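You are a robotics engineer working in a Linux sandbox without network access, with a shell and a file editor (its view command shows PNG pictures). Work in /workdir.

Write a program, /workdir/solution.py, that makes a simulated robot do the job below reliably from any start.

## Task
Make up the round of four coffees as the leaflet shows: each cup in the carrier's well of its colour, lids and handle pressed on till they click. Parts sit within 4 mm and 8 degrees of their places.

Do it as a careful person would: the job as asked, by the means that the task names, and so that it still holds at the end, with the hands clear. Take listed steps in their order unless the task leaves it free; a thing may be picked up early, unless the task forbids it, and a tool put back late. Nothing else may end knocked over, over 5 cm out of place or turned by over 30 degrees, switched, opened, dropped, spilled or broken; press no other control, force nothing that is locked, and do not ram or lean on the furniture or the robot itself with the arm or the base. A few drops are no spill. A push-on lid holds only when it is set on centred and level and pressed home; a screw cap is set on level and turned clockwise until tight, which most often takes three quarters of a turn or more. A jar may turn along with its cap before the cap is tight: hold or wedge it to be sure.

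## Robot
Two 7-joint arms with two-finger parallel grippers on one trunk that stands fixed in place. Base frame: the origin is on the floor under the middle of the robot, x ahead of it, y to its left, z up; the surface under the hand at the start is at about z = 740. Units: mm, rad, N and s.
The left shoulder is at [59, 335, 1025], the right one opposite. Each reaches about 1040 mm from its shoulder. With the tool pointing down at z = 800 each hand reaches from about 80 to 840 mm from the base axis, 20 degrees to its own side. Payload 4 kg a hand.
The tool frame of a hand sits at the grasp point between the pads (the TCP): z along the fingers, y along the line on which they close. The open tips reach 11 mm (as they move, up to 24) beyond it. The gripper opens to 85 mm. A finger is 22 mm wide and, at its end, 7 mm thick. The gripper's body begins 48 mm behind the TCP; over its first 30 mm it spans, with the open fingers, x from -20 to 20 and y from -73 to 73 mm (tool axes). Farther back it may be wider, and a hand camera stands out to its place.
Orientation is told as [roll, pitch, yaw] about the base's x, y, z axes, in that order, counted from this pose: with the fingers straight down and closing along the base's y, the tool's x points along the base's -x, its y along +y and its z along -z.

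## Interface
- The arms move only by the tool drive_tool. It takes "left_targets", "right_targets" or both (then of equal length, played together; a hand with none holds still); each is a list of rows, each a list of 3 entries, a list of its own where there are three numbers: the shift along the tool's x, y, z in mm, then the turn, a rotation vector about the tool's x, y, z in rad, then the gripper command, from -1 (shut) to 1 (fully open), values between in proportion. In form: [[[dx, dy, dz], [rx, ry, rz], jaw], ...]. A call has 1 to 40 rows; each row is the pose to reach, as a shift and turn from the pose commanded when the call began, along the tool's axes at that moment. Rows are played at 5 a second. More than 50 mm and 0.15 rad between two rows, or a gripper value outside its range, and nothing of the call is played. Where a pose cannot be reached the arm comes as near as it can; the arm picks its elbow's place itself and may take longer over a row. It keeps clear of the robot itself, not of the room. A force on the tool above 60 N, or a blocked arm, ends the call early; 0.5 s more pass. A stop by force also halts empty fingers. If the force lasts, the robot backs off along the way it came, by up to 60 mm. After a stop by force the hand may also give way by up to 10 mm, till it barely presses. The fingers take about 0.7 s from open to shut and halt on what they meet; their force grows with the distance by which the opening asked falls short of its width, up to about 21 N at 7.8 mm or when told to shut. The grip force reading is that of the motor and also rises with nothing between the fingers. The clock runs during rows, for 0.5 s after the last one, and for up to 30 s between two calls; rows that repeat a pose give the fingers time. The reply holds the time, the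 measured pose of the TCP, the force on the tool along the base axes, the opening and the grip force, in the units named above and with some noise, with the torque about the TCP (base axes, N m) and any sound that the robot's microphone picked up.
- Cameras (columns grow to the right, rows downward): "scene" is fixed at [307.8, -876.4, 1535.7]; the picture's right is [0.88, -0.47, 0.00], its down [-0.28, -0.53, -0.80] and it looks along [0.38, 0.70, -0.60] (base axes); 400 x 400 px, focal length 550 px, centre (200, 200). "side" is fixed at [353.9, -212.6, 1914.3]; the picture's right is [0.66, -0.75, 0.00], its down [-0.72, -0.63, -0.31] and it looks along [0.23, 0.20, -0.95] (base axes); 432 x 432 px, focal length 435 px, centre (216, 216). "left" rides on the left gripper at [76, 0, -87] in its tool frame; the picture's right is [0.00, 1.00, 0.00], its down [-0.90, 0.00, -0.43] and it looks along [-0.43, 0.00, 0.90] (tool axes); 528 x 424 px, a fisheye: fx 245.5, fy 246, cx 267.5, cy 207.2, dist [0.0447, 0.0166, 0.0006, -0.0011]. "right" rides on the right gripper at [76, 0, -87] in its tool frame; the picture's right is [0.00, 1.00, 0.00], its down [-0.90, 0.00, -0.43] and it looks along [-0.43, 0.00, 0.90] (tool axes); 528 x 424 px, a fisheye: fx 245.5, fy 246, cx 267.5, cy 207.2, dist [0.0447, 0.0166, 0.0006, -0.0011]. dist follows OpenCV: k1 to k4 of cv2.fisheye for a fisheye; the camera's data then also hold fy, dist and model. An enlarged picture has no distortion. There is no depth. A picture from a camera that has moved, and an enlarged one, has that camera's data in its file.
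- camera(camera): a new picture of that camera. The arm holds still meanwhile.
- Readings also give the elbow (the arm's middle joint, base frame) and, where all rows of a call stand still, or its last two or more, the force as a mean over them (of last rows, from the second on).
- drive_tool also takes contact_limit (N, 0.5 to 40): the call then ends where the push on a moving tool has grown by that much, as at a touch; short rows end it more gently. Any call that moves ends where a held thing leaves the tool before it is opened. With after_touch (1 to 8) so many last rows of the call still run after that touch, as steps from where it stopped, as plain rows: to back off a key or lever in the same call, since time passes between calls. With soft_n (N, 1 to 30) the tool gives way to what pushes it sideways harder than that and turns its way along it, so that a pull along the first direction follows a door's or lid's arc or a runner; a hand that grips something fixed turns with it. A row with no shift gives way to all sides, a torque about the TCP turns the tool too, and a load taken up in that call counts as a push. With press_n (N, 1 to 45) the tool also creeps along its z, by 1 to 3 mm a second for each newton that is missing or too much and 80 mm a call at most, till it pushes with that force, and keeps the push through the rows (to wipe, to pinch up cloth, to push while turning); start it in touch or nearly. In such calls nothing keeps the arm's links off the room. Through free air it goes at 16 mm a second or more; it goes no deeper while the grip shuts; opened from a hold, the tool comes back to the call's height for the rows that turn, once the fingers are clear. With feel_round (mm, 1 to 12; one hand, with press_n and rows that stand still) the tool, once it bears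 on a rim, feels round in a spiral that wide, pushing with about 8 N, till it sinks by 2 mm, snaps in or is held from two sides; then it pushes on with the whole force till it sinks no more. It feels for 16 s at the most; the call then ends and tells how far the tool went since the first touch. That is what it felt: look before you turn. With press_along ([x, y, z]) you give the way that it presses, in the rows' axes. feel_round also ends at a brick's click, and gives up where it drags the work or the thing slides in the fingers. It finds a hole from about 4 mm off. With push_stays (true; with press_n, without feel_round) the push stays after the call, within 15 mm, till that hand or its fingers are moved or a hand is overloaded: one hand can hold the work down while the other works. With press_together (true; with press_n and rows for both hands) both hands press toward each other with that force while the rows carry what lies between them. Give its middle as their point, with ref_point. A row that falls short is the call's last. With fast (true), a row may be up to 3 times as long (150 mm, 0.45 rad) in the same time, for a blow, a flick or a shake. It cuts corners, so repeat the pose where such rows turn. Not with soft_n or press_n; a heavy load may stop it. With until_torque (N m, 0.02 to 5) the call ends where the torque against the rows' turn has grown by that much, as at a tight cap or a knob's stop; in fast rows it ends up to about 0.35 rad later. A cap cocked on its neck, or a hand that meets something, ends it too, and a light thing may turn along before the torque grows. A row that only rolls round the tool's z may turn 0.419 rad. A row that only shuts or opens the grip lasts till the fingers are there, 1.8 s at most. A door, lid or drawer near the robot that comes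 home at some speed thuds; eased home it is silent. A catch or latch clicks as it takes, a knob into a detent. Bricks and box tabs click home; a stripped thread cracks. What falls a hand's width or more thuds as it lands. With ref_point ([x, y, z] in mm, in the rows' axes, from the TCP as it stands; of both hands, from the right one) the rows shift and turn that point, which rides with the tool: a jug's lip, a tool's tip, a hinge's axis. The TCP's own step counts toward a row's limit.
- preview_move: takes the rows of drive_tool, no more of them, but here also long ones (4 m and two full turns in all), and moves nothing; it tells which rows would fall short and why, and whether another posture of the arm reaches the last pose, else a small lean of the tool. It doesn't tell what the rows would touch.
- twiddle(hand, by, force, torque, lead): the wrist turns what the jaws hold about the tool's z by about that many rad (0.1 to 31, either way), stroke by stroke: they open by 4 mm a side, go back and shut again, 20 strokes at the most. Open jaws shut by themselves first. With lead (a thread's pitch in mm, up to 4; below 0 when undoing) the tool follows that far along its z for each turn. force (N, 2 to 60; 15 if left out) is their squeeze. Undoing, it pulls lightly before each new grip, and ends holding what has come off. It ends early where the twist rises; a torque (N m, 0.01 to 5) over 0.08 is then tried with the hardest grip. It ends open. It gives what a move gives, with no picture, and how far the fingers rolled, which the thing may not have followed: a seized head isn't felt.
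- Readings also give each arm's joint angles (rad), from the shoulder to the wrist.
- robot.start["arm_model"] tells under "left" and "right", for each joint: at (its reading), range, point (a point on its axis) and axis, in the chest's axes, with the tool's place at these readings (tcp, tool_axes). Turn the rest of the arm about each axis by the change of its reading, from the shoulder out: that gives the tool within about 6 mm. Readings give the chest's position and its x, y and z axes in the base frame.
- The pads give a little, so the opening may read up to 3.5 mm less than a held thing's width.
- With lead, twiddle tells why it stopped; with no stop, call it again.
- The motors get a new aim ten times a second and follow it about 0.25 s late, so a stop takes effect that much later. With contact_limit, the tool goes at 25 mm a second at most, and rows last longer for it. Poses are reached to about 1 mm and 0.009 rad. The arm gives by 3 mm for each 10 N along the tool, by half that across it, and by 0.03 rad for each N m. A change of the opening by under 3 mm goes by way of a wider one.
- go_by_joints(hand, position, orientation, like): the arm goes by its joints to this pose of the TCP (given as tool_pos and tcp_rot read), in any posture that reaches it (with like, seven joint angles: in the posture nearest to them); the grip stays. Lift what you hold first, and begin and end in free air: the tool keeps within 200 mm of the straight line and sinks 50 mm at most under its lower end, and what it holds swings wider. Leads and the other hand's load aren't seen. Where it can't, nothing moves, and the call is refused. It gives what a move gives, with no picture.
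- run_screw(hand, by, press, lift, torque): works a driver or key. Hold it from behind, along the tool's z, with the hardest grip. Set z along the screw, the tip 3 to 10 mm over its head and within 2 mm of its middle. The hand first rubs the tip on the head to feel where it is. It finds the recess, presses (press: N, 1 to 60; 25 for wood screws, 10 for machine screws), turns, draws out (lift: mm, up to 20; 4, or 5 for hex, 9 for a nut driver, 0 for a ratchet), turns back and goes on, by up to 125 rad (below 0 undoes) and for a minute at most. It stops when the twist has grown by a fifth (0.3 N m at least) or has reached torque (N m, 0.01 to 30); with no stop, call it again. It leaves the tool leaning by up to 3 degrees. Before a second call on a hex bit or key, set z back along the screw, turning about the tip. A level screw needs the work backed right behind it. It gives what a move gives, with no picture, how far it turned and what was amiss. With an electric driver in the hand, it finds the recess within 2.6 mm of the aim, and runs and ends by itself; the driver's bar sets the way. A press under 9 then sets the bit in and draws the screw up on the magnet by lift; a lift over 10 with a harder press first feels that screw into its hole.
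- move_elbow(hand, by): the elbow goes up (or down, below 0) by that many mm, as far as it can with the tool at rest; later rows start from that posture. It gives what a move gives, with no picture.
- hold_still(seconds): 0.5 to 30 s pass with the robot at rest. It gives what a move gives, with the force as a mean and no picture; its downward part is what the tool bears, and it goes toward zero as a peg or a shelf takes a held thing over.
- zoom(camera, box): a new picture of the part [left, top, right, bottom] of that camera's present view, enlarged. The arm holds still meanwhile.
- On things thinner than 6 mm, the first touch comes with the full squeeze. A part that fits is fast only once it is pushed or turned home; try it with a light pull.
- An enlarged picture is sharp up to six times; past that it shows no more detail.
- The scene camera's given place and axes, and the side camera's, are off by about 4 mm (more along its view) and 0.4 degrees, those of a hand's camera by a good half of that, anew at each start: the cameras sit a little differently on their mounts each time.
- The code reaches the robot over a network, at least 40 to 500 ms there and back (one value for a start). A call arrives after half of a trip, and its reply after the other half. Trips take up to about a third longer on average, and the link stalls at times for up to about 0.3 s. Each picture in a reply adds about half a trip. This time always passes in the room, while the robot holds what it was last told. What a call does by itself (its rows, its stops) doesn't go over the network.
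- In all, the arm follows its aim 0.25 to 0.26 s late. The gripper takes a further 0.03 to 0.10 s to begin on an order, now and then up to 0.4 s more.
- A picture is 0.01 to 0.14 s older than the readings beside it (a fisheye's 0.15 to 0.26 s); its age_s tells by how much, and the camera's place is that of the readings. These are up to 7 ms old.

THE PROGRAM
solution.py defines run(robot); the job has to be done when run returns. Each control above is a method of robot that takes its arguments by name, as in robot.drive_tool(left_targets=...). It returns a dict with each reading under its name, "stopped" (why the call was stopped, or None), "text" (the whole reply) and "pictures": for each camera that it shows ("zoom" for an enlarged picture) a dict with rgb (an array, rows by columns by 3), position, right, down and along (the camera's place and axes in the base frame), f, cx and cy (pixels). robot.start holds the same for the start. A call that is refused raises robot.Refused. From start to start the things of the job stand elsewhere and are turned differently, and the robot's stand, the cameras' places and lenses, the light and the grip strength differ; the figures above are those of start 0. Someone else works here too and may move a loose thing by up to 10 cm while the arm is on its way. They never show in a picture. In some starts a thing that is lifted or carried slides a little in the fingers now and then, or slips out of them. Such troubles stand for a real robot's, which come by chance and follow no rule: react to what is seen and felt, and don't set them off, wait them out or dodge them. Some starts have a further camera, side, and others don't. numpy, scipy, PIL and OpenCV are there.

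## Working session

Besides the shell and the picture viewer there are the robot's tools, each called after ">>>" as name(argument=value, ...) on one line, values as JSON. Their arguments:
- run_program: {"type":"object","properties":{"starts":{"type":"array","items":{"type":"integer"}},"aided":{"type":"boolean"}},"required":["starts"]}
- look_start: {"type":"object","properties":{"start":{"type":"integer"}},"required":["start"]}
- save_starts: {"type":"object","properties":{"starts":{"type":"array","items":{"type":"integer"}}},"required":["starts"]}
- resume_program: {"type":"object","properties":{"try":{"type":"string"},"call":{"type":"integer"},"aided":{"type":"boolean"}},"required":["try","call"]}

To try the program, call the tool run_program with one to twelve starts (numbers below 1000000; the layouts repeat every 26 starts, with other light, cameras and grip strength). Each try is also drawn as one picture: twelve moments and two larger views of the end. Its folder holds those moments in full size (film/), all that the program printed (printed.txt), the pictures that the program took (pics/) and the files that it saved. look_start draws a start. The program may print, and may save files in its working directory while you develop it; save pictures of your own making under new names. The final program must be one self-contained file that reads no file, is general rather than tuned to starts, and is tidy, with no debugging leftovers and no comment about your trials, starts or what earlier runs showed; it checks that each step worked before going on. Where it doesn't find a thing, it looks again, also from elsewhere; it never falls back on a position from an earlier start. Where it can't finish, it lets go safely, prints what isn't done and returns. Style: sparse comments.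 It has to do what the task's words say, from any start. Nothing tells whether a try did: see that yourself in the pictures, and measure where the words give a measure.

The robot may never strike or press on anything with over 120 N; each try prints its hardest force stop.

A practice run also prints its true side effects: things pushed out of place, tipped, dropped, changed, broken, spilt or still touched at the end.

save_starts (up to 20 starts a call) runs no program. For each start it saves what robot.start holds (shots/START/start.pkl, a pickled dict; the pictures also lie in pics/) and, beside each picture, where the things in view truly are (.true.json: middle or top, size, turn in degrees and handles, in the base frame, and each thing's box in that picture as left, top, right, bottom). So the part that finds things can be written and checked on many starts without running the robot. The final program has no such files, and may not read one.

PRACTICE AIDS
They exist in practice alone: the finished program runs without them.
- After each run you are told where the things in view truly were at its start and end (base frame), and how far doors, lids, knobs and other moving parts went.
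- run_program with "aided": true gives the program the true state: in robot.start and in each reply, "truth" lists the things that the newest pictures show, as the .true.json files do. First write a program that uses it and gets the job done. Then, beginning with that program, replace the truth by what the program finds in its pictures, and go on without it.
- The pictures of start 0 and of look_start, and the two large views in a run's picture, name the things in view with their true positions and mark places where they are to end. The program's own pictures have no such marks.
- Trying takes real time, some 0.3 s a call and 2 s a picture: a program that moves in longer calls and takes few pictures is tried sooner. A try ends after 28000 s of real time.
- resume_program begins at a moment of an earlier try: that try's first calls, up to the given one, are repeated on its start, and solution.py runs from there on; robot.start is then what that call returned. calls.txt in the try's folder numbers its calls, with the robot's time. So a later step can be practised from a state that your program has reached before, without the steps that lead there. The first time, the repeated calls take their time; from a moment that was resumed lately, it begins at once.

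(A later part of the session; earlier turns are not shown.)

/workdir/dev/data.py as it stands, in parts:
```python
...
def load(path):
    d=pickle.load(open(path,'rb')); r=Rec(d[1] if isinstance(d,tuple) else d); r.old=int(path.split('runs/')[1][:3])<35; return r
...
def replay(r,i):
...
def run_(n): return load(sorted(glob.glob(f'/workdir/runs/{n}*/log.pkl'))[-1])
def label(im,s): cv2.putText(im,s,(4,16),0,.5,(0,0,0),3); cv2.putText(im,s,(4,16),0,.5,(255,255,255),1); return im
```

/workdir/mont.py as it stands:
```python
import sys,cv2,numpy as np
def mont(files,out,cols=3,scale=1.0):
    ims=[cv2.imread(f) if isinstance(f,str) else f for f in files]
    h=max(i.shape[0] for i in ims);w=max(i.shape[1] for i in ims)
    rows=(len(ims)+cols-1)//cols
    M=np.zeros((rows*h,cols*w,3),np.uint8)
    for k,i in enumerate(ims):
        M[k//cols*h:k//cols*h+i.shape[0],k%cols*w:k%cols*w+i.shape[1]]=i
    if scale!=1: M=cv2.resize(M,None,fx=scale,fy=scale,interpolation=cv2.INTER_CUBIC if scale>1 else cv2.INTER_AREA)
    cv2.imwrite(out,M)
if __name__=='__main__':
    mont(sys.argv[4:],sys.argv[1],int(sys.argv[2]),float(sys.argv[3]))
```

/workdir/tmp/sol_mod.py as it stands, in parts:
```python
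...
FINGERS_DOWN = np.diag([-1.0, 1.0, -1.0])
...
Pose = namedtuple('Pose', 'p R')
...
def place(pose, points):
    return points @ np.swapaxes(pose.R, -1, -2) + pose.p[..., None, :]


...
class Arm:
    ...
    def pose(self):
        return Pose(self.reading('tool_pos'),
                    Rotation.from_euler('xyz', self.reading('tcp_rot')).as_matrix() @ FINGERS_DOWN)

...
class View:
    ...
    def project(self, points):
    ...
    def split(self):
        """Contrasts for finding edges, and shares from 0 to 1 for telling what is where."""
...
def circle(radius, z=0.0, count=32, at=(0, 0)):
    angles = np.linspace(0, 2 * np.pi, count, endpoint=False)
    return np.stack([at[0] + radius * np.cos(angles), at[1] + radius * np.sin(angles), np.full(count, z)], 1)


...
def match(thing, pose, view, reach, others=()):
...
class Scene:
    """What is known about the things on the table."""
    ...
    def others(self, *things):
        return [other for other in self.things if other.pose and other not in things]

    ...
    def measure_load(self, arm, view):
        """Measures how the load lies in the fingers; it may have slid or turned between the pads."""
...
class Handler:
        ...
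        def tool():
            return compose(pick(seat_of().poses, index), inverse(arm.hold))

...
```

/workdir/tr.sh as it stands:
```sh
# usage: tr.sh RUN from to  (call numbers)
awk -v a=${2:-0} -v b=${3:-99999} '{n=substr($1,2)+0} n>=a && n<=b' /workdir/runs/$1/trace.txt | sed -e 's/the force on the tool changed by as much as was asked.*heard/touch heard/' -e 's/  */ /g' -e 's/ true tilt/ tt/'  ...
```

```bash
cd /workdir && grep -n "SETBACK\|==" runs/048_start44/trace.txt | cut -c1-150; W=170 sh tr.sh 048_start44 | grep -n "hold sup" | cut -c1-170
```

```text
53:[44 83s] == serve red cup cpu 10
83:[81 144s] == serve green cup cpu 14
113:[115 198s] == serve blue cup cpu 16
146:[150 254s] == serve yellow cup cpu 20
186:[199 340s] == hand_over right  cpu 25
192:[214 370s] == put_back left cpu 25
207:[238 418s] == hand_over right  cpu 26
213:[250 446s] == put_back left cpu 26
217:[256 464s] ==== flipped
218:[256 464s] == cover cpu 27
247:[291 525s] == cover cpu 33
275:[326 579s] == cover cpu 36
284:[341 606s] == hand_over right  cpu 36
307:[369 660s] == cover cpu 38
324:[386 691s] == hand_over right  cpu 40
345:[416 748s]   SETBACK the lid of the green cup did not click
346:[418 752s] == cover cpu 41
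364:[452 798s]   SETBACK the lid did not go into its place
365:[454 802s] == cover cpu 44
383:[487 847s]   SETBACK the lid did not go into its place
384:[489 851s] == put_back left cpu 48
388:[494 863s] == cover cpu 48
419:[537 931s] == stand_handle cpu 50
450:[576 996s] == lock_handle cpu 51
460:[595 1026s] == withdraw cpu 52
64:[62 116s] hold sup 0.83/70 (1.0 0.6 -15.0) open 50.6 red cup (650.0 208.9 862.1) tilt 0.0 ERR (-0.0 -0.1 0.1) tt 0 yaw 23.0
67:[66 120s] hold sup 0.87/68 (1.0 0.7 -14.7) open 50.6 red cup (628.5 98.9 860.3) tilt 0.1 ERR (-0.5 -0.1 0.3) tt 0 yaw 12.0
72:[72 129s] hold sup 0.77/65 (1.4 0.7 -15.3) open 50.6 red cup (628.0 43.7 807.4) tilt 0.2 ERR (-1.0 -0.3 0.4) tt 0 yaw 12.0
77:[77 138s] hold sup 0.73/0 (1.4 0.7 -15.3) open 50.6 red cup (628.6 44.0 780.0) tilt 0.2 ERR (-0.4 0.0 1.0) tt 0 yaw 12.0
91:[96 169s] hold sup 0.76/0 (-0.2 0.0 -11.6) open 50.4 green cup (766.8 244.9 858.7) tilt 0.0 ERR (-0.2 -0.1 -0.3) tt 0 yaw -25.0
94:[100 175s] hold sup 0.99/64 (0.5 0.3 -12.1) open 50.4 green cup (659.3 24.2 860.5) tilt 0.3 ERR (0.3 0.2 0.5) tt 0 yaw -47.0
102:[106 184s] hold sup 0.88/64 (1.3 0.3 -13.3) open 50.4 green cup (706.5 -5.8 807.6) tilt 0.3 ERR (0.5 -0.8 1.6) tt 0 yaw -47.0
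107:[111 192s] hold sup 0.82/44 (1.5 0.3 -13.6) open 50.4 green cup (705.7 -6.1 780.2) tilt 0.3 ERR (0.7 -1.1 2.2) tt 1 yaw -47.0
124:[128 221s] hold sup 0.68/68 (1.2 0.2 -15.1) open 50.7 blue cup (561.9 221.7 861.7) tilt 0.7 ERR (0.9 -0.3 0.7) tt 0 yaw 123.0
127:[132 227s] hold sup 0.86/69 (0.4 0.1 -14.1) open 50.7 blue cup (525.9 -53.3 857.9) tilt 0.4 ERR (-1.1 -0.3 -1.1) tt 0 yaw 101.0
135:[139 238s] hold sup 0.71/0 (0.4 0.1 -14.1) open 50.7 blue cup (577.7 -33.6 806.3) tilt 0.3 ERR (-0.3 -0.6 -0.7) tt 0 yaw 101.0
140:[146 248s] hold sup 0.82/47 (0.8 -0.1 -14.5) open 50.7 blue cup (577.5 -32.3 779.0) tilt 0.8 ERR (-0.5 0.7 0.0) tt 0 yaw 101.0
155:[165 282s] hold sup 0.87/82 (0.4 -0.2 -11.0) open 49.6 yellow cup (476.2 113.7 860.9) tilt 0.2 ERR (0.2 -0.3 -0.1) tt 0 yaw -167.0
158:[169 289s] hold sup 0.85/78 (0.7 -0.4 -11.4) open 49.6 yellow cup (655.7 -137.6 859.2) tilt 0.3 ERR (-0.3 0.4 0.2) tt 0 yaw 171.0
166:[175 298s] hold sup 0.70/0 (0.7 -0.4 -11.4) open 49.6 yellow cup (655.6 -81.9 806.4) tilt 0.3 ERR (-0.4 0.1 0.4) tt 0 yaw 171.0
171:[180 306s] hold sup 0.70/0 (0.7 -0.4 -11.4) open 49.6 yellow cup (654.6 -83.4 776.6) tilt 0.2 ERR (-0.4 0.6 -0.4) tt 0 yaw 171.0
185:[199 340s] hold sup 1.00/73 (0.3 0.1 12.6) open 57.3 lid (554.3 -225.5 842.6) tilt 0.3 ERR (0.3 -0.5 0.6) tt 0 yaw 152.0
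206:[238 418s] hold sup 0.97/65 (1.2 -0.1 11.8) open 56.9 lid (725.0 -221.9 843.2) tilt 0.0 ERR (1.0 0.1 0.2) tt 0 yaw 81.0
228:[275 496s] hold sup 0.99/71 (-0.3 0.3 12.4) open 57.4 lid (749.2 -420.3 842.3) tilt 0.0 ERR (0.2 -0.3 0.3) tt 1 yaw -73.0
231:[279 502s] hold sup 0.60/0 (-0.3 0.3 12.4) open 57.4 lid (635.0 -32.6 845.8) tilt 0.5 ERR (0.0 -0.6 -0.2) tt 1 yaw -40.0
240:[285 512s] hold sup 0.40/0 (-0.3 0.3 12.4) open 57.4 lid (654.6 -83.3 820.3) tilt 0.5 ERR (-0.4 -0.3 0.3) tt 1 yaw -40.0
256:[308 553s] hold sup 1.00/72 (0.7 -0.3 12.2) open 57.3 lid (545.7 -383.0 843.3) tilt 0.0 ERR (0.7 1.0 0.3) tt 0 yaw 107.0
259:[312 559s] hold sup 0.97/66 (0.7 -0.3 12.5) open 57.3 lid (556.0 -83.0 841.7) tilt 0.1 ERR (0.0 1.0 -0.3) tt 0 yaw 140.0
268:[318 567s] hold sup 0.85/72 (1.4 -0.1 11.9) open 57.3 lid (578.0 -32.8 817.3) tilt 0.1 ERR (1.0 1.2 0.3) tt 0 yaw 140.0
283:[341 606s] hold sup 0.88/69 (-0.1 0.0 12.9) open 56.7 lid (725.1 -221.2 843.7) tilt 180.0 ERR (0.1 -0.2 0.7) tt 180 yaw 178.0
292:[357 642s] hold sup 0.96/70 (0.3 0.2 13.1) open 56.8 lid (597.1 88.2 843.1) tilt 0.2 ERR (0.1 0.2 -0.9) tt 0 yaw 171.0
300:[363 649s] hold sup 0.86/70 (1.1 -0.0 12.2) open 56.8 lid (627.4 42.6 818.9) tilt 0.2 ERR (0.4 -0.4 -0.1) tt 0 yaw 171.0
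323:[386 691s] hold sup 1.00/72 (-0.3 -0.1 12.6) open 57.2 lid (554.0 -224.4 843.3) tilt 180.0 ERR (-0.0 0.6 -0.7) tt 180 yaw 5.0
332:[404 731s] hold sup 0.79/48 (-4.1 0.2 17.9) open 57.1 lid (646.7 -5.3 837.9) tilt 0.3 ERR (-2.3 -0.3 -3.1)!! tt 0 yaw 6.0
340:[411 740s] hold sup 0.84/77 (-3.7 0.2 17.4) open 57.1 lid (703.6 -6.1 817.0) tilt 0.3 ERR (-2.4 -0.1 -3.0)!! tt 0 yaw 6.0
349:[422 756s] hold sup 0.68/51 (-1.5 0.4 14.7) open 57.1 lid (652.4 4.1 845.1) tilt 0.3 ERR (-0.6 0.1 0.1) tt 10 yaw -5.0
357:[428 764s] hold sup 0.60/0 (-1.5 0.4 14.7) open 57.1 lid (704.6 -5.6 816.8) tilt 0.3 ERR (-1.4 -0.6 -0.2) tt 10 yaw -5.0
368:[458 805s] hold sup 0.71/0 (-1.5 0.4 14.7) open 57.1 lid (650.4 5.2 843.6) tilt 0.2 ERR (-0.6 0.2 0.6) tt 9 yaw -5.0
376:[464 813s] hold sup 0.63/0 (-1.5 0.4 14.7) open 57.1 lid (703.8 -5.5 817.8) tilt 0.2 ERR (-1.2 -0.5 -0.2) tt 9 yaw -5.0
401:[517 901s] hold sup 0.99/75 (-1.2 0.0 14.1) open 57.3 lid (555.7 -225.0 844.8) tilt 0.0 ERR (0.7 -1.0 -0.2) tt 0 yaw -29.0
404:[521 906s] hold sup 0.87/44 (-4.3 0.1 16.0) open 57.3 lid (644.9 -4.4 841.5) tilt 0.4 ERR (-2.1 -0.4 -2.5)!! tt 0 yaw 27.0
412:[528 917s] hold sup 0.84/75 (-3.4 -0.1 15.4) open 57.3 lid (703.6 -5.3 819.1) tilt 0.4 ERR (-1.4 -0.3 -1.9) tt 0 yaw 27.0
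432:[556 963s] hold sup 0.96/76 (-57.9 0.1 61.0) open 16.2 handle (415.5 -166.1 842.2) tilt 90.0 ERR (0.5 1.9 -0.8) tt 90 yaw -3.0
435:[560 970s] hold sup 0.96/79 (-57.8 -0.2 60.8) open 16.2 handle (515.8 -86.4 881.5) tilt 43.6 ERR (-0.2 -0.4 -1.5) tt 44 yaw 118.0
443:[566 982s] hold sup 0.70/0 (-57.8 -0.2 60.8) open 16.2 handle (639.8 -20.1 835.0) tilt 0.3 ERR (0.8 -0.1 -1.0) tt 0 yaw 34.0
447:[574 992s] hold sup 0.92/40 (-59.1 -0.3 58.5) open 16.2 handle (641.2 -18.9 812.4) tilt 1.2 ERR (0.2 1.1 -1.6) tt 0 yaw 34.0
```

```bash
cd /workdir && grep -n "SETBACK\|==" runs/048_start43/trace.txt | cut -c1-150; W=170 sh tr.sh 048_start43 | grep "blue cup" | cut -c1-170
```

```text
69:[52 90s] == serve red cup cpu 12
102:[92 155s] == serve green cup cpu 15
145:[130 219s] == serve blue cup cpu 26
176:[158 264s]   SETBACK the blue cup is not where it was
177:[160 270s] == serve blue cup cpu 32
245:[208 348s]   SETBACK the blue cup is not where it was
246:[210 355s] == serve blue cup cpu 48
278:[238 396s]   SETBACK the blue cup is not where it was
279:[240 402s] == serve blue cup cpu 53
344:[289 479s]   SETBACK the blue cup is not where it was
345:[291 486s] == serve blue cup cpu 66
394:[349 582s] == serve yellow cup cpu 81
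436:[400 660s] == hand_over left  cpu 85
442:[414 691s] == put_back right cpu 85
458:[439 741s] == hand_over left  cpu 87
464:[452 770s] == put_back right cpu 87
468:[458 787s] ==== flipped
469:[458 787s] == cover cpu 87
499:[494 846s] == cover cpu 94
511:[514 880s] == hand_over left  cpu 95
536:[544 937s] == cover cpu 97
543:[553 957s]   SETBACK the left hand met something on its way down
544:[555 960s] == cover cpu 97
572:[588 1012s] == cover cpu 101
581:[606 1041s] == hand_over left  cpu 102
604:[633 1093s] == stand_handle cpu 103
632:[676 1167s] == lock_handle cpu 105
642:[692 1193s] == withdraw cpu 105
[17 29s] measure False sup 0.41/99 blue cup (640.0 205.0 767.0) tilt 0.0 ERR (0.0 -3.0 -2.0)!! tt 6 yaw -11.0
[17 29s] measure True sup 0.46/139 blue cup (642.5 208.0 767.0) tilt 0.0 ERR (2.5 -0.0 -2.0)!! tt 6 yaw -11.0
[17 29s] find blue cup True (642.5 208.0 794.0)
[75 130s] measure True sup 0.48/146 blue cup (628.1 196.2 784.0) tilt 0.0 ERR (-11.9 -11.8 15.0)!! tt 6 yaw -11.0
[113 188s] measure False sup 0.42/146 blue cup (628.1 196.2 784.0) tilt 0.0 ERR (-11.9 -11.8 15.0)!! tt 6 yaw -11.0
[113 188s] measure False sup 0.41/146 blue cup (628.1 196.2 784.0) tilt 0.0 ERR (-11.9 -11.8 15.0)!! tt 6 yaw -11.0
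[113 188s] measure False sup 0.41/146 blue cup (640.1 208.2 767.0) tilt 0.0 ERR (0.1 0.2 -2.0) tt 6 yaw -11.0
[113 188s] measure False sup 0.40/146 blue cup (628.1 196.2 784.0) tilt 0.0 ERR (-11.9 -11.8 15.0)!! tt 6 yaw -11.0
[113 188s] measure False sup 0.41/146 blue cup (652.1 220.2 767.0) tilt 0.0 ERR (12.1 12.2 -2.0)!! tt 6 yaw -11.0
[113 188s] measure False sup 0.41/146 blue cup (640.1 208.2 784.0) tilt 0.0 ERR (0.1 0.2 15.0) tt 6 yaw -11.0
[113 188s] measure False sup 0.41/147 blue cup (612.1 192.2 784.0) tilt 0.0 ERR (-27.9 -15.8 15.0)!! tt 6 yaw -11.0
[113 188s] measure False sup 0.41/146 blue cup (668.1 212.2 767.0) tilt 0.0 ERR (28.1 4.2 -2.0)!! tt 6 yaw -11.0
[113 188s] find blue cup False 
[130 219s] == serve blue cup cpu 26
[134 224s] find blue cup False 
[138 228s] measure False sup 0.03/125 blue cup (565.0 -15.0 767.0) tilt 0.0 ERR (-75.0 -223.0 -2.0)!! tt 6 yaw -11.0
[138 228s] find blue cup False 
[142 233s] find blue cup False 
[148 244s] measure True sup 0.48/138 blue cup (641.2 209.2 767.0) tilt 0.0 ERR (1.2 1.2 -2.0) tt 6 yaw -11.0
[148 244s] find blue cup True (641.2 209.2 794.0)
[154 255s] measure True sup 0.48/131 blue cup (640.2 207.3 767.0) tilt 0.0 ERR (0.2 -0.7 -2.0) tt 6 yaw -11.0
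[158 264s] measure False sup 0.41/117 blue cup (640.2 207.3 767.0) tilt 0.0 ERR (0.2 -0.7 -2.0) tt 6 yaw -11.0
[158 264s] measure False sup 0.41/117 blue cup (640.2 207.3 767.0) tilt 0.0 ERR (0.2 -0.7 -2.0) tt 6 yaw -11.0
[158 264s] measure False sup 0.25/72 blue cup (588.2 67.3 784.0) tilt 0.0 ERR (-51.8 -140.7 15.0)!! tt 6 yaw -11.0
[158 264s] measure False sup 0.31/122 blue cup (636.2 207.3 767.0) tilt 0.0 ERR (-3.8 -0.7 -2.0)!! tt 6 yaw -11.0
[158 264s] measure False sup 0.41/117 blue cup (644.2 203.3 784.0) tilt 0.0 ERR (4.2 -4.7 15.0)!! tt 6 yaw -11.0
[158 264s] measure False sup 0.21/43 blue cup (580.2 83.3 784.0) tilt 0.0 ERR (-59.8 -124.7 15.0)!! tt 6 yaw -11.0
[158 264s] find blue cup False 
[158 264s] SETBACK the blue cup is not where it was
[160 270s] == serve blue cup cpu 32
[164 274s] find blue cup False 
[168 278s] measure False sup 0.02/126 blue cup (565.0 -15.0 767.0) tilt 0.0 ERR (-75.0 -223.0 -2.0)!! tt 6 yaw -11.0
[168 278s] find blue cup False 
[172 283s] find blue cup False 
[178 294s] measure False sup 0.38/142 blue cup (625.0 210.0 767.0) tilt 0.0 ERR (-15.0 2.0 -2.0)!! tt 6 yaw -11.0
[178 294s] measure False sup 0.38/142 blue cup (630.0 200.0 784.0) tilt 0.0 ERR (-10.0 -8.0 15.0)!! tt 6 yaw -11.0
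[178 294s] measure False sup 0.11/123 blue cup (800.0 -595.0 767.0) tilt 0.0 ERR (160.0 -803.0 -2.0)!! tt 6 yaw -11.0
[178 294s] measure False sup 0.11/122 blue cup (795.0 -565.0 784.0) tilt 0.0 ERR (155.0 -773.0 15.0)!! tt 6 yaw -11.0
[178 294s] find blue cup False 
[184 305s] measure False sup 0.31/143 blue cup (635.0 215.0 784.0) tilt 0.0 ERR (-5.0 7.0 15.0)!! tt 6 yaw -11.0
[184 305s] measure False sup 0.31/143 blue cup (640.0 210.0 767.0) tilt 0.0 ERR (0.0 2.0 -2.0) tt 6 yaw -11.0
[184 305s] measure False sup 0.15/142 blue cup (630.0 195.0 767.0) tilt 0.0 ERR (-10.0 -13.0 -2.0)!! tt 6 yaw -11.0
[184 305s] measure False sup 0.11/142 blue cup (620.0 200.0 784.0) tilt 0.0 ERR (-20.0 -8.0 15.0)!! tt 6 yaw -11.0
[184 305s] measure False sup 0.22/142 blue cup (655.0 220.0 767.0) tilt 0.0 ERR (15.0 12.0 -2.0)!! tt 6 yaw -11.0
[184 305s] find blue cup False 
[188 312s] measure False sup 0.36/145 blue cup (630.0 200.0 784.0) tilt 0.0 ERR (-10.0 -8.0 15.0)!! tt 6 yaw -11.0
[188 312s] measure False sup 0.35/145 blue cup (640.0 210.0 767.0) tilt 0.0 ERR (0.0 2.0 -2.0) tt 6 yaw -11.0
[188 312s] measure False sup 0.24/145 blue cup (620.0 220.0 784.0) tilt 0.0 ERR (-20.0 12.0 15.0)!! tt 6 yaw -11.0
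[188 312s] measure False sup 0.27/144 blue cup (630.0 225.0 767.0) tilt 0.0 ERR (-10.0 17.0 -2.0)!! tt 6 yaw -11.0
[188 312s] measure False sup 0.06/116 blue cup (590.0 40.0 767.0) tilt 0.0 ERR (-50.0 -168.0 -2.0)!! tt 6 yaw -11.0
[188 312s] measure False sup 0.33/144 blue cup (650.0 205.0 784.0) tilt 0.0 ERR (10.0 -3.0 15.0)!! tt 6 yaw -11.0
[188 312s] find blue cup False 
[194 323s] measure False sup 0.38/146 blue cup (635.0 205.0 767.0) tilt 0.0 ERR (-5.0 -3.0 -2.0)!! tt 6 yaw -11.0
[194 323s] measure False sup 0.40/146 blue cup (635.0 185.0 784.0) tilt 0.0 ERR (-5.0 -23.0 15.0)!! tt 6 yaw -11.0
[194 323s] measure False sup 0.39/146 blue cup (640.0 225.0 767.0) tilt 0.0 ERR (0.0 17.0 -2.0)!! tt 6 yaw -11.0
[194 323s] measure False sup 0.39/138 blue cup (635.0 205.0 784.0) tilt 0.0 ERR (-5.0 -3.0 15.0)!! tt 6 yaw -11.0
[194 323s] measure False sup 0.04/148 blue cup (835.0 -615.0 784.0) tilt 0.0 ERR (195.0 -823.0 15.0)!! tt 6 yaw -11.0
[194 323s] measure False sup 0.04/146 blue cup (810.0 -615.0 784.0) tilt 0.0 ERR (170.0 -823.0 15.0)!! tt 6 yaw -11.0
[194 323s] find blue cup False 
[198 330s] measure False sup 0.52/110 blue cup (645.0 180.0 784.0) tilt 0.0 ERR (5.0 -28.0 15.0)!! tt 6 yaw -11.0
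[198 330s] measure True sup 0.53/110 blue cup (636.8 211.2 767.0) tilt 0.0 ERR (-3.2 3.2 -2.0)!! tt 6 yaw -11.0
[198 330s] find blue cup True (636.8 211.2 794.0)
[204 340s] measure True sup 0.54/129 blue cup (640.4 207.3 767.0) tilt 0.0 ERR (0.4 -0.7 -2.0) tt 6 yaw -11.0
[208 348s] measure False sup 0.43/114 blue cup (640.4 207.3 767.0) tilt 0.0 ERR (0.4 -0.7 -2.0) tt 6 yaw -11.0
[208 348s] measure False sup 0.42/114 blue cup (640.4 207.3 767.0) tilt 0.0 ERR (0.4 -0.7 -2.0) tt 6 yaw -11.0
[208 348s] measure False sup 0.21/55 blue cup (588.4 67.3 784.0) tilt 0.0 ERR (-51.6 -140.7 15.0)!! tt 6 yaw -11.0
[208 348s] measure False sup 0.41/113 blue cup (644.4 203.3 784.0) tilt 0.0 ERR (4.4 -4.7 15.0)!! tt 6 yaw -11.0
[208 348s] measure False sup 0.42/114 blue cup (636.4 207.3 767.0) tilt 0.0 ERR (-3.6 -0.7 -2.0)!! tt 6 yaw -11.0
[208 348s] measure False sup 0.12/84 blue cup (628.4 191.3 767.0) tilt 0.0 ERR (-11.6 -16.7 -2.0)!! tt 6 yaw -11.0
[208 348s] measure False sup 0.35/40 blue cup (580.4 83.3 784.0) tilt 0.0 ERR (-59.6 -124.7 15.0)!! tt 6 yaw -11.0
[208 348s] find blue cup False 
[208 348s] SETBACK the blue cup is not where it was
[210 355s] == serve blue cup cpu 48
[214 359s] find blue cup False 
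[218 363s] measure False sup 0.03/126 blue cup (565.0 -15.0 767.0) tilt 0.0 ERR (-75.0 -223.0 -2.0)!! tt 6 yaw -11.0
[218 363s] find blue cup False 
[222 368s] find blue cup False 
[228 377s] measure True sup 0.47/138 blue cup (641.3 208.7 767.0) tilt 0.0 ERR (1.3 0.7 -2.0) tt 6 yaw -11.0
[228 377s] find blue cup True (641.3 208.7 794.0)
[234 388s] measure True sup 0.53/128 blue cup (640.3 207.3 767.0) tilt 0.0 ERR (0.3 -0.7 -2.0) tt 6 yaw -11.0
[238 396s] measure False sup 0.42/109 blue cup (640.3 207.3 767.0) tilt 0.0 ERR (0.3 -0.7 -2.0) tt 6 yaw -11.0
[238 396s] measure False sup 0.32/117 blue cup (640.3 207.3 767.0) tilt 0.0 ERR (0.3 -0.7 -2.0) tt 6 yaw -11.0
[238 396s] measure False sup 0.42/109 blue cup (636.3 207.3 767.0) tilt 0.0 ERR (-3.7 -0.7 -2.0)!! tt 6 yaw -11.0
[238 396s] measure False sup 0.25/52 blue cup (588.3 67.3 784.0) tilt 0.0 ERR (-51.7 -140.7 15.0)!! tt 6 yaw -11.0
[238 396s] measure False sup 0.32/117 blue cup (644.3 203.3 784.0) tilt 0.0 ERR (4.3 -4.7 15.0)!! tt 6 yaw -11.0
[238 396s] measure False sup 0.18/80 blue cup (628.3 191.3 767.0) tilt 0.0 ERR (-11.7 -16.7 -2.0)!! tt 6 yaw -11.0
[238 396s] measure False sup 0.15/56 blue cup (580.3 83.3 784.0) tilt 0.0 ERR (-59.7 -124.7 15.0)!! tt 6 yaw -11.0
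[238 396s] find blue cup False 
[238 396s] SETBACK the blue cup is not where it was
[240 402s] == serve blue cup cpu 53
[245 408s] find blue cup False 
[249 412s] measure False sup 0.02/126 blue cup (565.0 -15.0 767.0) tilt 0.0 ERR (-75.0 -223.0 -2.0)!! tt 6 yaw -11.0
[249 412s] find blue cup False 
[253 417s] find blue cup False 
[259 427s] measure False sup 0.38/140 blue cup (625.0 210.0 767.0) tilt 0.0 ERR (-15.0 2.0 -2.0)!! tt 6 yaw -11.0
[259 427s] measure False sup 0.38/142 blue cup (630.0 200.0 784.0) tilt 0.0 ERR (-10.0 -8.0 15.0)!! tt 6 yaw -11.0
[259 427s] measure False sup 0.21/118 blue cup (780.0 -570.0 784.0) tilt 0.0 ERR (140.0 -778.0 15.0)!! tt 6 yaw -11.0
[259 427s] measure False sup 0.21/118 blue cup (785.0 -600.0 767.0) tilt 0.0 ERR (145.0 -808.0 -2.0)!! tt 6 yaw -11.0
[259 427s] find blue cup False 
[265 438s] measure False sup 0.34/143 blue cup (630.0 215.0 784.0) tilt 0.0 ERR (-10.0 7.0 15.0)!! tt 6 yaw -11.0
[265 438s] measure False sup 0.40/142 blue cup (635.0 210.0 767.0) tilt 0.0 ERR (-5.0 2.0 -2.0)!! tt 6 yaw -11.0
[265 438s] measure False sup 0.34/143 blue cup (655.0 210.0 767.0) tilt 0.0 ERR (15.0 2.0 -2.0)!! tt 6 yaw -11.0
[265 438s] measure False sup 0.12/142 blue cup (620.0 200.0 784.0) tilt 0.0 ERR (-20.0 -8.0 15.0)!! tt 6 yaw -11.0
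[265 438s] measure False sup 0.34/143 blue cup (645.0 195.0 767.0) tilt 0.0 ERR (5.0 -13.0 -2.0)!! tt 6 yaw -11.0
[265 438s] find blue cup False 
[269 445s] measure False sup 0.35/145 blue cup (630.0 200.0 784.0) tilt 0.0 ERR (-10.0 -8.0 15.0)!! tt 6 yaw -11.0
[269 445s] measure False sup 0.35/145 blue cup (640.0 210.0 767.0) tilt 0.0 ERR (0.0 2.0 -2.0) tt 6 yaw -11.0
[269 445s] measure False sup 0.25/143 blue cup (620.0 220.0 784.0) tilt 0.0 ERR (-20.0 12.0 15.0)!! tt 6 yaw -11.0
[269 445s] measure False sup 0.26/145 blue cup (630.0 230.0 767.0) tilt 0.0 ERR (-10.0 22.0 -2.0)!! tt 6 yaw -11.0
[269 445s] measure False sup 0.06/111 blue cup (590.0 40.0 767.0) tilt 0.0 ERR (-50.0 -168.0 -2.0)!! tt 6 yaw -11.0
[269 445s] measure False sup 0.34/145 blue cup (660.0 210.0 767.0) tilt 0.0 ERR (20.0 2.0 -2.0)!! tt 6 yaw -11.0
[269 445s] find blue cup False 
[275 456s] measure False sup 0.43/146 blue cup (635.0 205.0 767.0) tilt 0.0 ERR (-5.0 -3.0 -2.0)!! tt 6 yaw -11.0
[275 456s] measure False sup 0.43/146 blue cup (635.0 185.0 784.0) tilt 0.0 ERR (-5.0 -23.0 15.0)!! tt 6 yaw -11.0
[275 456s] measure False sup 0.41/146 blue cup (630.0 225.0 767.0) tilt 0.0 ERR (-10.0 17.0 -2.0)!! tt 6 yaw -11.0
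[275 456s] measure False sup 0.41/146 blue cup (635.0 205.0 784.0) tilt 0.0 ERR (-5.0 -3.0 15.0)!! tt 6 yaw -11.0
[275 456s] measure False sup 0.04/146 blue cup (865.0 -615.0 784.0) tilt 0.0 ERR (225.0 -823.0 15.0)!! tt 6 yaw -11.0
[275 456s] measure False sup 0.05/146 blue cup (810.0 -615.0 784.0) tilt 0.0 ERR (170.0 -823.0 15.0)!! tt 6 yaw -11.0
[275 456s] find blue cup False 
[279 462s] measure True sup 0.48/111 blue cup (636.6 211.2 767.0) tilt 0.0 ERR (-3.4 3.2 -2.0)!! tt 6 yaw -11.0
[279 462s] find blue cup True (636.6 211.2 794.0)
[285 472s] measure True sup 0.50/128 blue cup (640.3 207.3 767.0) tilt 0.0 ERR (0.3 -0.7 -2.0) tt 6 yaw -11.0
[289 479s] measure False sup 0.41/113 blue cup (640.3 207.3 767.0) tilt 0.0 ERR (0.3 -0.7 -2.0) tt 6 yaw -11.0
[289 479s] measure False sup 0.41/113 blue cup (640.3 207.3 767.0) tilt 0.0 ERR (0.3 -0.7 -2.0) tt 6 yaw -11.0
[289 479s] measure False sup 0.18/73 blue cup (588.3 67.3 784.0) tilt 0.0 ERR (-51.7 -140.7 15.0)!! tt 6 yaw -11.0
[289 479s] measure False sup 0.42/113 blue cup (636.3 207.3 767.0) tilt 0.0 ERR (-3.7 -0.7 -2.0)!! tt 6 yaw -11.0
[289 479s] measure False sup 0.20/40 blue cup (580.3 83.3 784.0) tilt 0.0 ERR (-59.7 -124.7 15.0)!! tt 6 yaw -11.0
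[289 479s] find blue cup False 
[289 479s] SETBACK the blue cup is not where it was
[291 486s] == serve blue cup cpu 66
[295 489s] find blue cup False 
[299 493s] measure False sup 0.02/126 blue cup (565.0 -15.0 767.0) tilt 0.0 ERR (-75.0 -223.0 -2.0)!! tt 6 yaw -11.0
[299 493s] find blue cup False 
[303 499s] find blue cup False 
[309 510s] measure True sup 0.48/139 blue cup (640.7 209.3 767.0) tilt 0.0 ERR (0.7 1.3 -2.0) tt 6 yaw -11.0
[309 510s] find blue cup True (640.7 209.3 794.0)
[315 522s] measure True sup 0.49/131 blue cup (640.4 207.7 767.0) tilt 0.0 ERR (0.4 -0.3 -2.0) tt 6 yaw -11.0
[319 529s] measure True sup 0.46/114 blue cup (637.1 207.1 767.0) tilt 0.0 ERR (-2.9 -0.9 -2.0)!! tt 6 yaw -11.0
[327 542s] hold sup 0.22/0 (-0.8 0.0 -12.0) open 50.6 blue cup (636.7 207.8 859.4) tilt 0.0 ERR (-2.3 0.8 -2.6)!! tt 6 yaw -11.0
[331 550s] hold sup 0.27/0 (-0.8 0.0 -12.0) open 50.6 blue cup (498.5 59.9 859.5) tilt 0.4 ERR (-2.5 0.9 -2.5)!! tt 7 yaw -33.0
[337 562s] hold sup 0.34/0 (-0.8 0.0 -12.0) open 50.6 blue cup (544.8 27.2 805.8) tilt 0.4 ERR (-2.2 1.2 -2.2)!! tt 7 yaw -33.0
[345 576s] hold sup 0.68/52 (8.0 0.8 -17.4) open 50.7 blue cup (551.4 21.1 781.9) tilt 0.4 ERR (4.4 -3.9 2.9)!! tt 7 yaw -33.0
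[349 582s] measure True sup 0.92/112 blue cup (543.8 27.4 773.5) tilt 0.0 ERR (-0.2 -0.6 -0.5) tt 0 yaw -34.0
[370 613s] seated blue cup (544.0 27.7 773.5) tilt 0.0 ERR (0.0 -0.3 -0.5) tt 0 yaw -34.0 off well (-0.9 0.4 0.0)
[479 820s] seated blue cup (544.1 27.8 773.5) tilt 0.0 ERR (0.1 -0.2 -0.5) tt 0 yaw -34.0 off well (-0.9 0.4 -0.0)
[531 918s] seated blue cup (544.5 27.8 773.5) tilt 0.0 ERR (0.5 -0.2 -0.5) tt 0 yaw -34.0 off well (-0.7 1.5 0.0)
[573 989s] seated blue cup (543.9 28.8 773.5) tilt 0.0 ERR (-1.1 2.8 -0.5)!! tt 0 yaw -36.0 off well (-0.7 1.5 0.0)
[622 1077s] seated blue cup (544.1 29.2 773.5) tilt 0.0 ERR (-0.9 3.2 -0.5)!! tt 0 yaw -36.0 off well (-0.7 1.5 0.0)
[655 1134s] seated blue cup (544.1 28.5 773.5) tilt 0.0 ERR (-0.9 2.5 -0.5)!! tt 0 yaw -36.0 off well (-0.7 1.5 0.0)
```

```bash
cd /workdir && export PYTHONPATH=dev:tmp:$PYTHONPATH OMP_NUM_THREADS=1 OPENBLAS_NUM_THREADS=1; grep -E "^\[(148|154|158|315|319|327|331|337|345) " runs/048_start43/trace.txt | grep "pic"; grep -E "^\[(404|411|521|528|279|312|357) " runs/048_start44/trace.txt | grep pic
```

```text
[148 244s]   pic 28 right
[154 255s]   pic 29 left
[158 264s]   pic 30 left
[315 522s]   pic 61 left
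[319 529s]   pic 62 left
[327 542s]   pic 63 left
[331 550s]   pic 64 left
[337 562s]   pic 65 left
[345 576s]   pic 66 left
[279 502s]   pic 46 right
[312 559s]   pic 51 right
[357 642s]   pic 56 left
[404 731s]   pic 61 left
[411 740s]   pic 62 left
[521 906s]   pic 71 right
[528 917s]   pic 72 right
```

```bash
cd /workdir && export PYTHONPATH=dev:tmp:$PYTHONPATH OMP_NUM_THREADS=1 OPENBLAS_NUM_THREADS=1; K=1.2 C='(100,20,430,424)' python3 tmp/v.py 048_start43:29,30,63,64 048_start44:46,61,62,71
```

```text
(no output)
```

View /workdir/tmp/a.png

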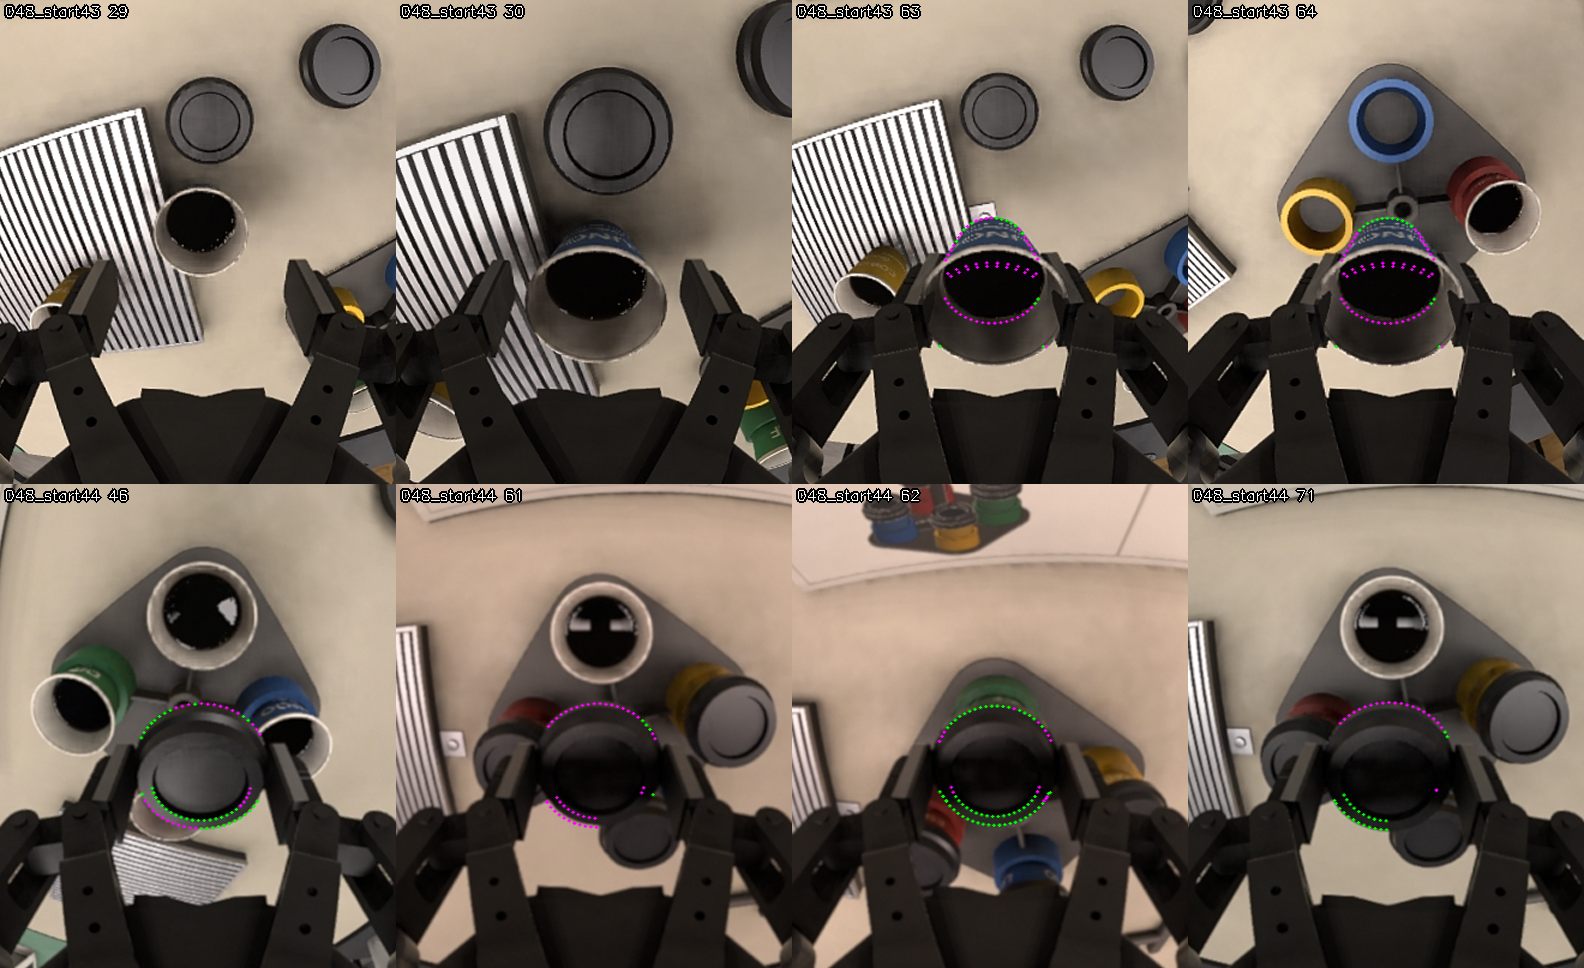

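```bash
cd /workdir && cat tmp/g1.py; cat tmp/ev.py | head -20
```

```text
from data import *
import re
def stats(p):
    log=pickle.load(open(p,'rb')); names=[t.name for t in Scene().things]; seq={}; F=0; key=None; n=0
    for l in log:
        h=l['cam']; ld=l['arms'][h][1]
        if ld is None: key=None; continue
        if key is None or key[1]!=ld: n+=1; key=(n,ld)
        st=l['state']; tool=Pose(np.array(st[h+'_tool_pos']),Rotation.from_euler('xyz',st[h+'_tcp_rot']).as_matrix()@FINGERS_DOWN)
        nm=names[ld]; want=nm.split()[0]+' espresso cup' if 'cup' in nm else 'lid' if nm=='lid' else 'handle'
        c=[t for t in l['truth'] or [] if want in t['name']]
        if not c: continue
        t=min(c,key=lambda t:np.linalg.norm(t['centre']-tool.p))
        seq.setdefault(key,[]).append(((t['centre']-tool.p)@tool.R,t['tilt'])); F=max(F,st[h+'_grip_force'])
    out=[]
    for (n,ld),s in seq.items():
        s=s[:3]; d=max(np.linalg.norm(x[0]-s[0][0]) for x in s); t=max(x[1] for x in s[:2]) if ld<10 else 0
        out.append(f"{names[ld][0]}{d:.0f}"+(f"/{t}" if t>1 else '')+('*' if d>2.5 else ''))
    print(p.split('/')[1],f'{F:.0f}N',' '.join(out))
for p in sorted(sum((glob.glob(f'runs/{k}*/log.pkl') for k in sys.argv[1:]),[])): stats(p)
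# support at truth and at wrong places, errors from perturbed starts; per kind
from data import *
import collections,time
RUNS=[p.split('/')[-2] for p in sorted(glob.glob('/workdir/runs/01[5-9]_*/log.pkl')+glob.glob('/workdir/runs/02*_*/log.pkl'))]
def cases(runs,step=1):
    for name in runs:
        r=run_(name)
        for i,l in list(enumerate(r.log))[::step]:
            if not np.any(l['arms'][l['cam']][0]) or not l['truth']: continue
            sc,a,v=replay(r,i)
            ts=things_of(v.truth); src=[o for o in v.truth if any(k in o['name'] for k in('carrier','espresso'))]
            for t,o in zip(ts,src):
                if not isinstance(t,Handle) and o['tilt']>1: continue
                if isinstance(t,Handle) and t.pose.p[2]>750: continue
                if isinstance(t,Cup) and any(isinstance(x,Lid) and np.linalg.norm(x.pose.p-t.pose.p)<15 for x in ts): continue
                if a.load is not None and np.linalg.norm(a.load.pose.p-t.pose.p)<15: continue
                if isinstance(t,Cup): t.pose.p[2]=min((794,811.2,800.5),key=lambda z:abs(z-t.pose.p[2]))
                d=np.linalg.norm(t.pose.p-v.camera.p)
                others=[x for x in ts if x is not t]
                if d<420 and v.sees(v.project(place(t.pose,t.points[::5]))).mean()>.7: yield name,i,t,v,others,d
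```

```bash
cd /workdir && export PYTHONPATH=dev:tmp:$PYTHONPATH OMP_NUM_THREADS=1 OPENBLAS_NUM_THREADS=1; cat > tmp/g3.py <<'E'
from data import *
names=[t.name for t in Scene().things]
tot={'l':0,'h':0,'c':0}
for p in sorted(sum((glob.glob(f'runs/{k}*/log.pkl') for k in sys.argv[1:]),[])):
    log=pickle.load(open(p,'rb')); seq={}; key=None; n=0
    for i,l in enumerate(log):
        h=l['cam']; ld=l['arms'][h][1]
        if ld is None: key=None; continue
        if key is None or key[1:]!=(ld,h): n+=1; key=(n,ld,h)
        st=l['state']; tool=Pose(np.array(st[h+'_tool_pos']),Rotation.from_euler('xyz',st[h+'_tcp_rot']).as_matrix()@FINGERS_DOWN)
        nm=names[ld]; want=nm.split()[0]+' espresso cup' if 'cup' in nm else 'lid' if nm=='lid' else 'handle'
        c=[t for t in l['truth'] or [] if want in t['name']]
        if not c: continue
        t=min(c,key=lambda t:np.linalg.norm(t['centre']-tool.p))
        seq.setdefault(key,[]).append(((t['centre']-tool.p)@tool.R,t['tilt'],i,np.degrees(np.arccos(-tool.R[2,2]))))
    for (n,ld,h),s in seq.items():
        if names[ld]!='lid': continue
        tot['l']+=1
        s=s[:3]; d=max(np.linalg.norm(x[0]-s[0][0]) for x in s)
        if d>1.8 or abs(s[0][0][2]-12)>2.5 or max(x[1]%180 for x in s)>1: print(p.split('/')[1],f'tt{s[0][3]:.0f}',' | '.join(f'{x[2]} {x[0].round(1)} {x[1]}' for x in s))
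print(tot)
E
python3 tmp/g3.py 017 018 019 028 048
```

```text
017_start11 tt17 39 [-2.8 -0.  13.7] 3
017_start11 tt26 52 [-3.3  0.2 16.3] 0 | 53 [-5.2 -0.2 16.6] 2 | 54 [-6.1 -0.2 16.9] 2
018_start18 tt0 44 [-0.1  0.4 12.9] 0 | 45 [-0.7 -0.1  7.5] 1 | 46 [-0.7 -0.1  7.6] 1
018_start19 tt26 39 [-3.   0.3 15. ] 2 | 40 [-2.7 -0.2 14.9] 2 | 41 [-3.1  0.6 14.9] 2
019_start26 tt34 39 [-2.3  0.1 16.4] 0 | 40 [-2.6 -0.1 16.7] 0 | 41 [-2.2 -0.2 16.1] 0
019_start26 tt9 54 [-2.1 -0.1 14.9] 0 | 55 [-1.5  0.3 14.6] 0 | 56 [-1.  -0.  14.8] 0
019_start27 tt26 39 [-3.4 -0.6 16.2] 0 | 40 [-4.1 -0.2 16.2] 0 | 41 [-4.1 -0.3 15.1] 0
019_start28 tt8 39 [-0.9  0.2 14.6] 1 | 40 [-1.   0.6 14. ] 0 | 41 [-1.4 -0.4 14.6] 0
019_start32 tt35 39 [-2.7 -0.  16.7] 2 | 40 [-2.3  0.2 17.1] 2 | 41 [-2.8  0.2 16.9] 2
019_start33 tt26 42 [-5.3  0.1 15.8] 0 | 43 [-4.7 -0.2 15.4] 1 | 44 [-4.8  0.3 15.9] 1
019_start33 tt0 47 [-0.3 -0.5 11.2] 0 | 48 [-0.2  0.1  7.6] 0 | 49 [-0.1  0.3  7.2] 0
019_start34 tt8 39 [-1.9 -0.1 15. ] 0 | 40 [-1.8 -0.  15. ] 0 | 41 [-1.4 -0.5 14.5] 0
019_start34 tt9 44 [-1.2 -0.4 14.6] 0 | 45 [-1.2  0.2 14.3] 0 | 46 [-0.8  0.6 14.1] 1
019_start34 tt0 54 [-0.6  0.  12.9] 1 | 55 [ 1.7 -0.2 12.4] 1 | 56 [ 1.5 -0.5 12.1] 1
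019_start37 tt0 52 [ 0.1  0.2 12.5] 0 | 53 [-0.9  0.1 11.3] 3 | 54 [-0.9  0.2 10.4] 3
028_start38 tt25 39 [-3.7 -0.1 16.4] 0 | 40 [-4.2  0.3 16. ] 0 | 41 [-3.4  0.1 16.1] 0
028_start39 tt9 54 [-1.3 -0.4 14.6] 0 | 55 [-1.5  0.5 14.4] 0 | 56 [-0.8 -0.4 14. ] 0
028_start40 tt26 39 [-3.6  0.2 14.5] 2 | 40 [-4.4 -0.4 14.6] 2 | 41 [-3.2  0.5 14.7] 2
028_start6 tt43 39 [-2.4 -0.1 18.5] 0
028_start6 tt17 58 [-4.  -0.1 19.5] 180 | 59 [-4.3 -0.6 20.3] 179 | 60 [-4.2 -0.4 19.6] 179
048_start42 tt0 43 [-0.3  0.2 13.9] 179 | 44 [-0.5 -0.6 13.6] 179 | 45 [-0.3  0.4 13. ] 180
048_start43 tt17 83 [-2.7  0.5 14.8] 2 | 84 [-2.3  0.3 14.2] 2 | 85 [-2.2  0.2 14.3] 2
048_start43 tt9 94 [-1.9  0.1 14.6] 0 | 95 [-1.9 -0.1 13.8] 1 | 96 [-1.4 -0.2 14.1] 1
048_start44 tt8 61 [-1.4 -0.1 15.3] 0 | 62 [-0.9  0.1 14.8] 0 | 63 [-1.   0.3 14.8] 10
{'l': 144, 'h': 0, 'c': 0}
```

```bash
cd /workdir && export PYTHONPATH=dev:tmp:$PYTHONPATH OMP_NUM_THREADS=1 OPENBLAS_NUM_THREADS=1; cat > tmp/w1.py <<'E'
from data import *
ims=[]
for a_ in sys.argv[1:]:
    name,idx=a_.split(':'); r=run_(name)
    for i in map(int,idx.split(',')):
        sc,a,v=replay(r,i); t=a.load; k=3.6
        im=(255*(v.rgb/255)**0.5).astype(np.uint8)[...,::-1]
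        c=v.project(t.pose.p); im=cv2.warpAffine(im,np.array([[k,0,260-c[0]*k],[0,k,260-c[1]*k]]),(520,520),flags=cv2.INTER_CUBIC)
        o=min((o for o in v.truth if 'lid' in o['name']),key=lambda o:np.linalg.norm(o['centre']-t.pose.p))
        tp=Pose(np.array(o['centre'],float),t.pose.R)
        b=sc.measure_load(a,v)
        for pose,col in((tp,(0,255,255)),(b.pose,(255,0,255))):
            f=match(t,pose,v,1.5,sc.others(t)); px=v.project(place(pose,f.points))
            for p in px: cv2.circle(im,tuple((((p-c)*k+260)*8).round().astype(int)),9,col,-1,cv2.LINE_AA,3)
        ims.append(label(im,f'{name} {i} {b.support:.2f}/{b.count} {(b.pose.p-tp.p).round(1)}'))
while len(ims)%3: ims.append(ims[0]*0)
cv2.imwrite('tmp/a.png',np.vstack([np.hstack(ims[i:i+3]) for i in range(0,len(ims),3)]))
E
python3 tmp/w1.py 048_start44:61,62,70,71,72,46
```

```text
(no output)
```

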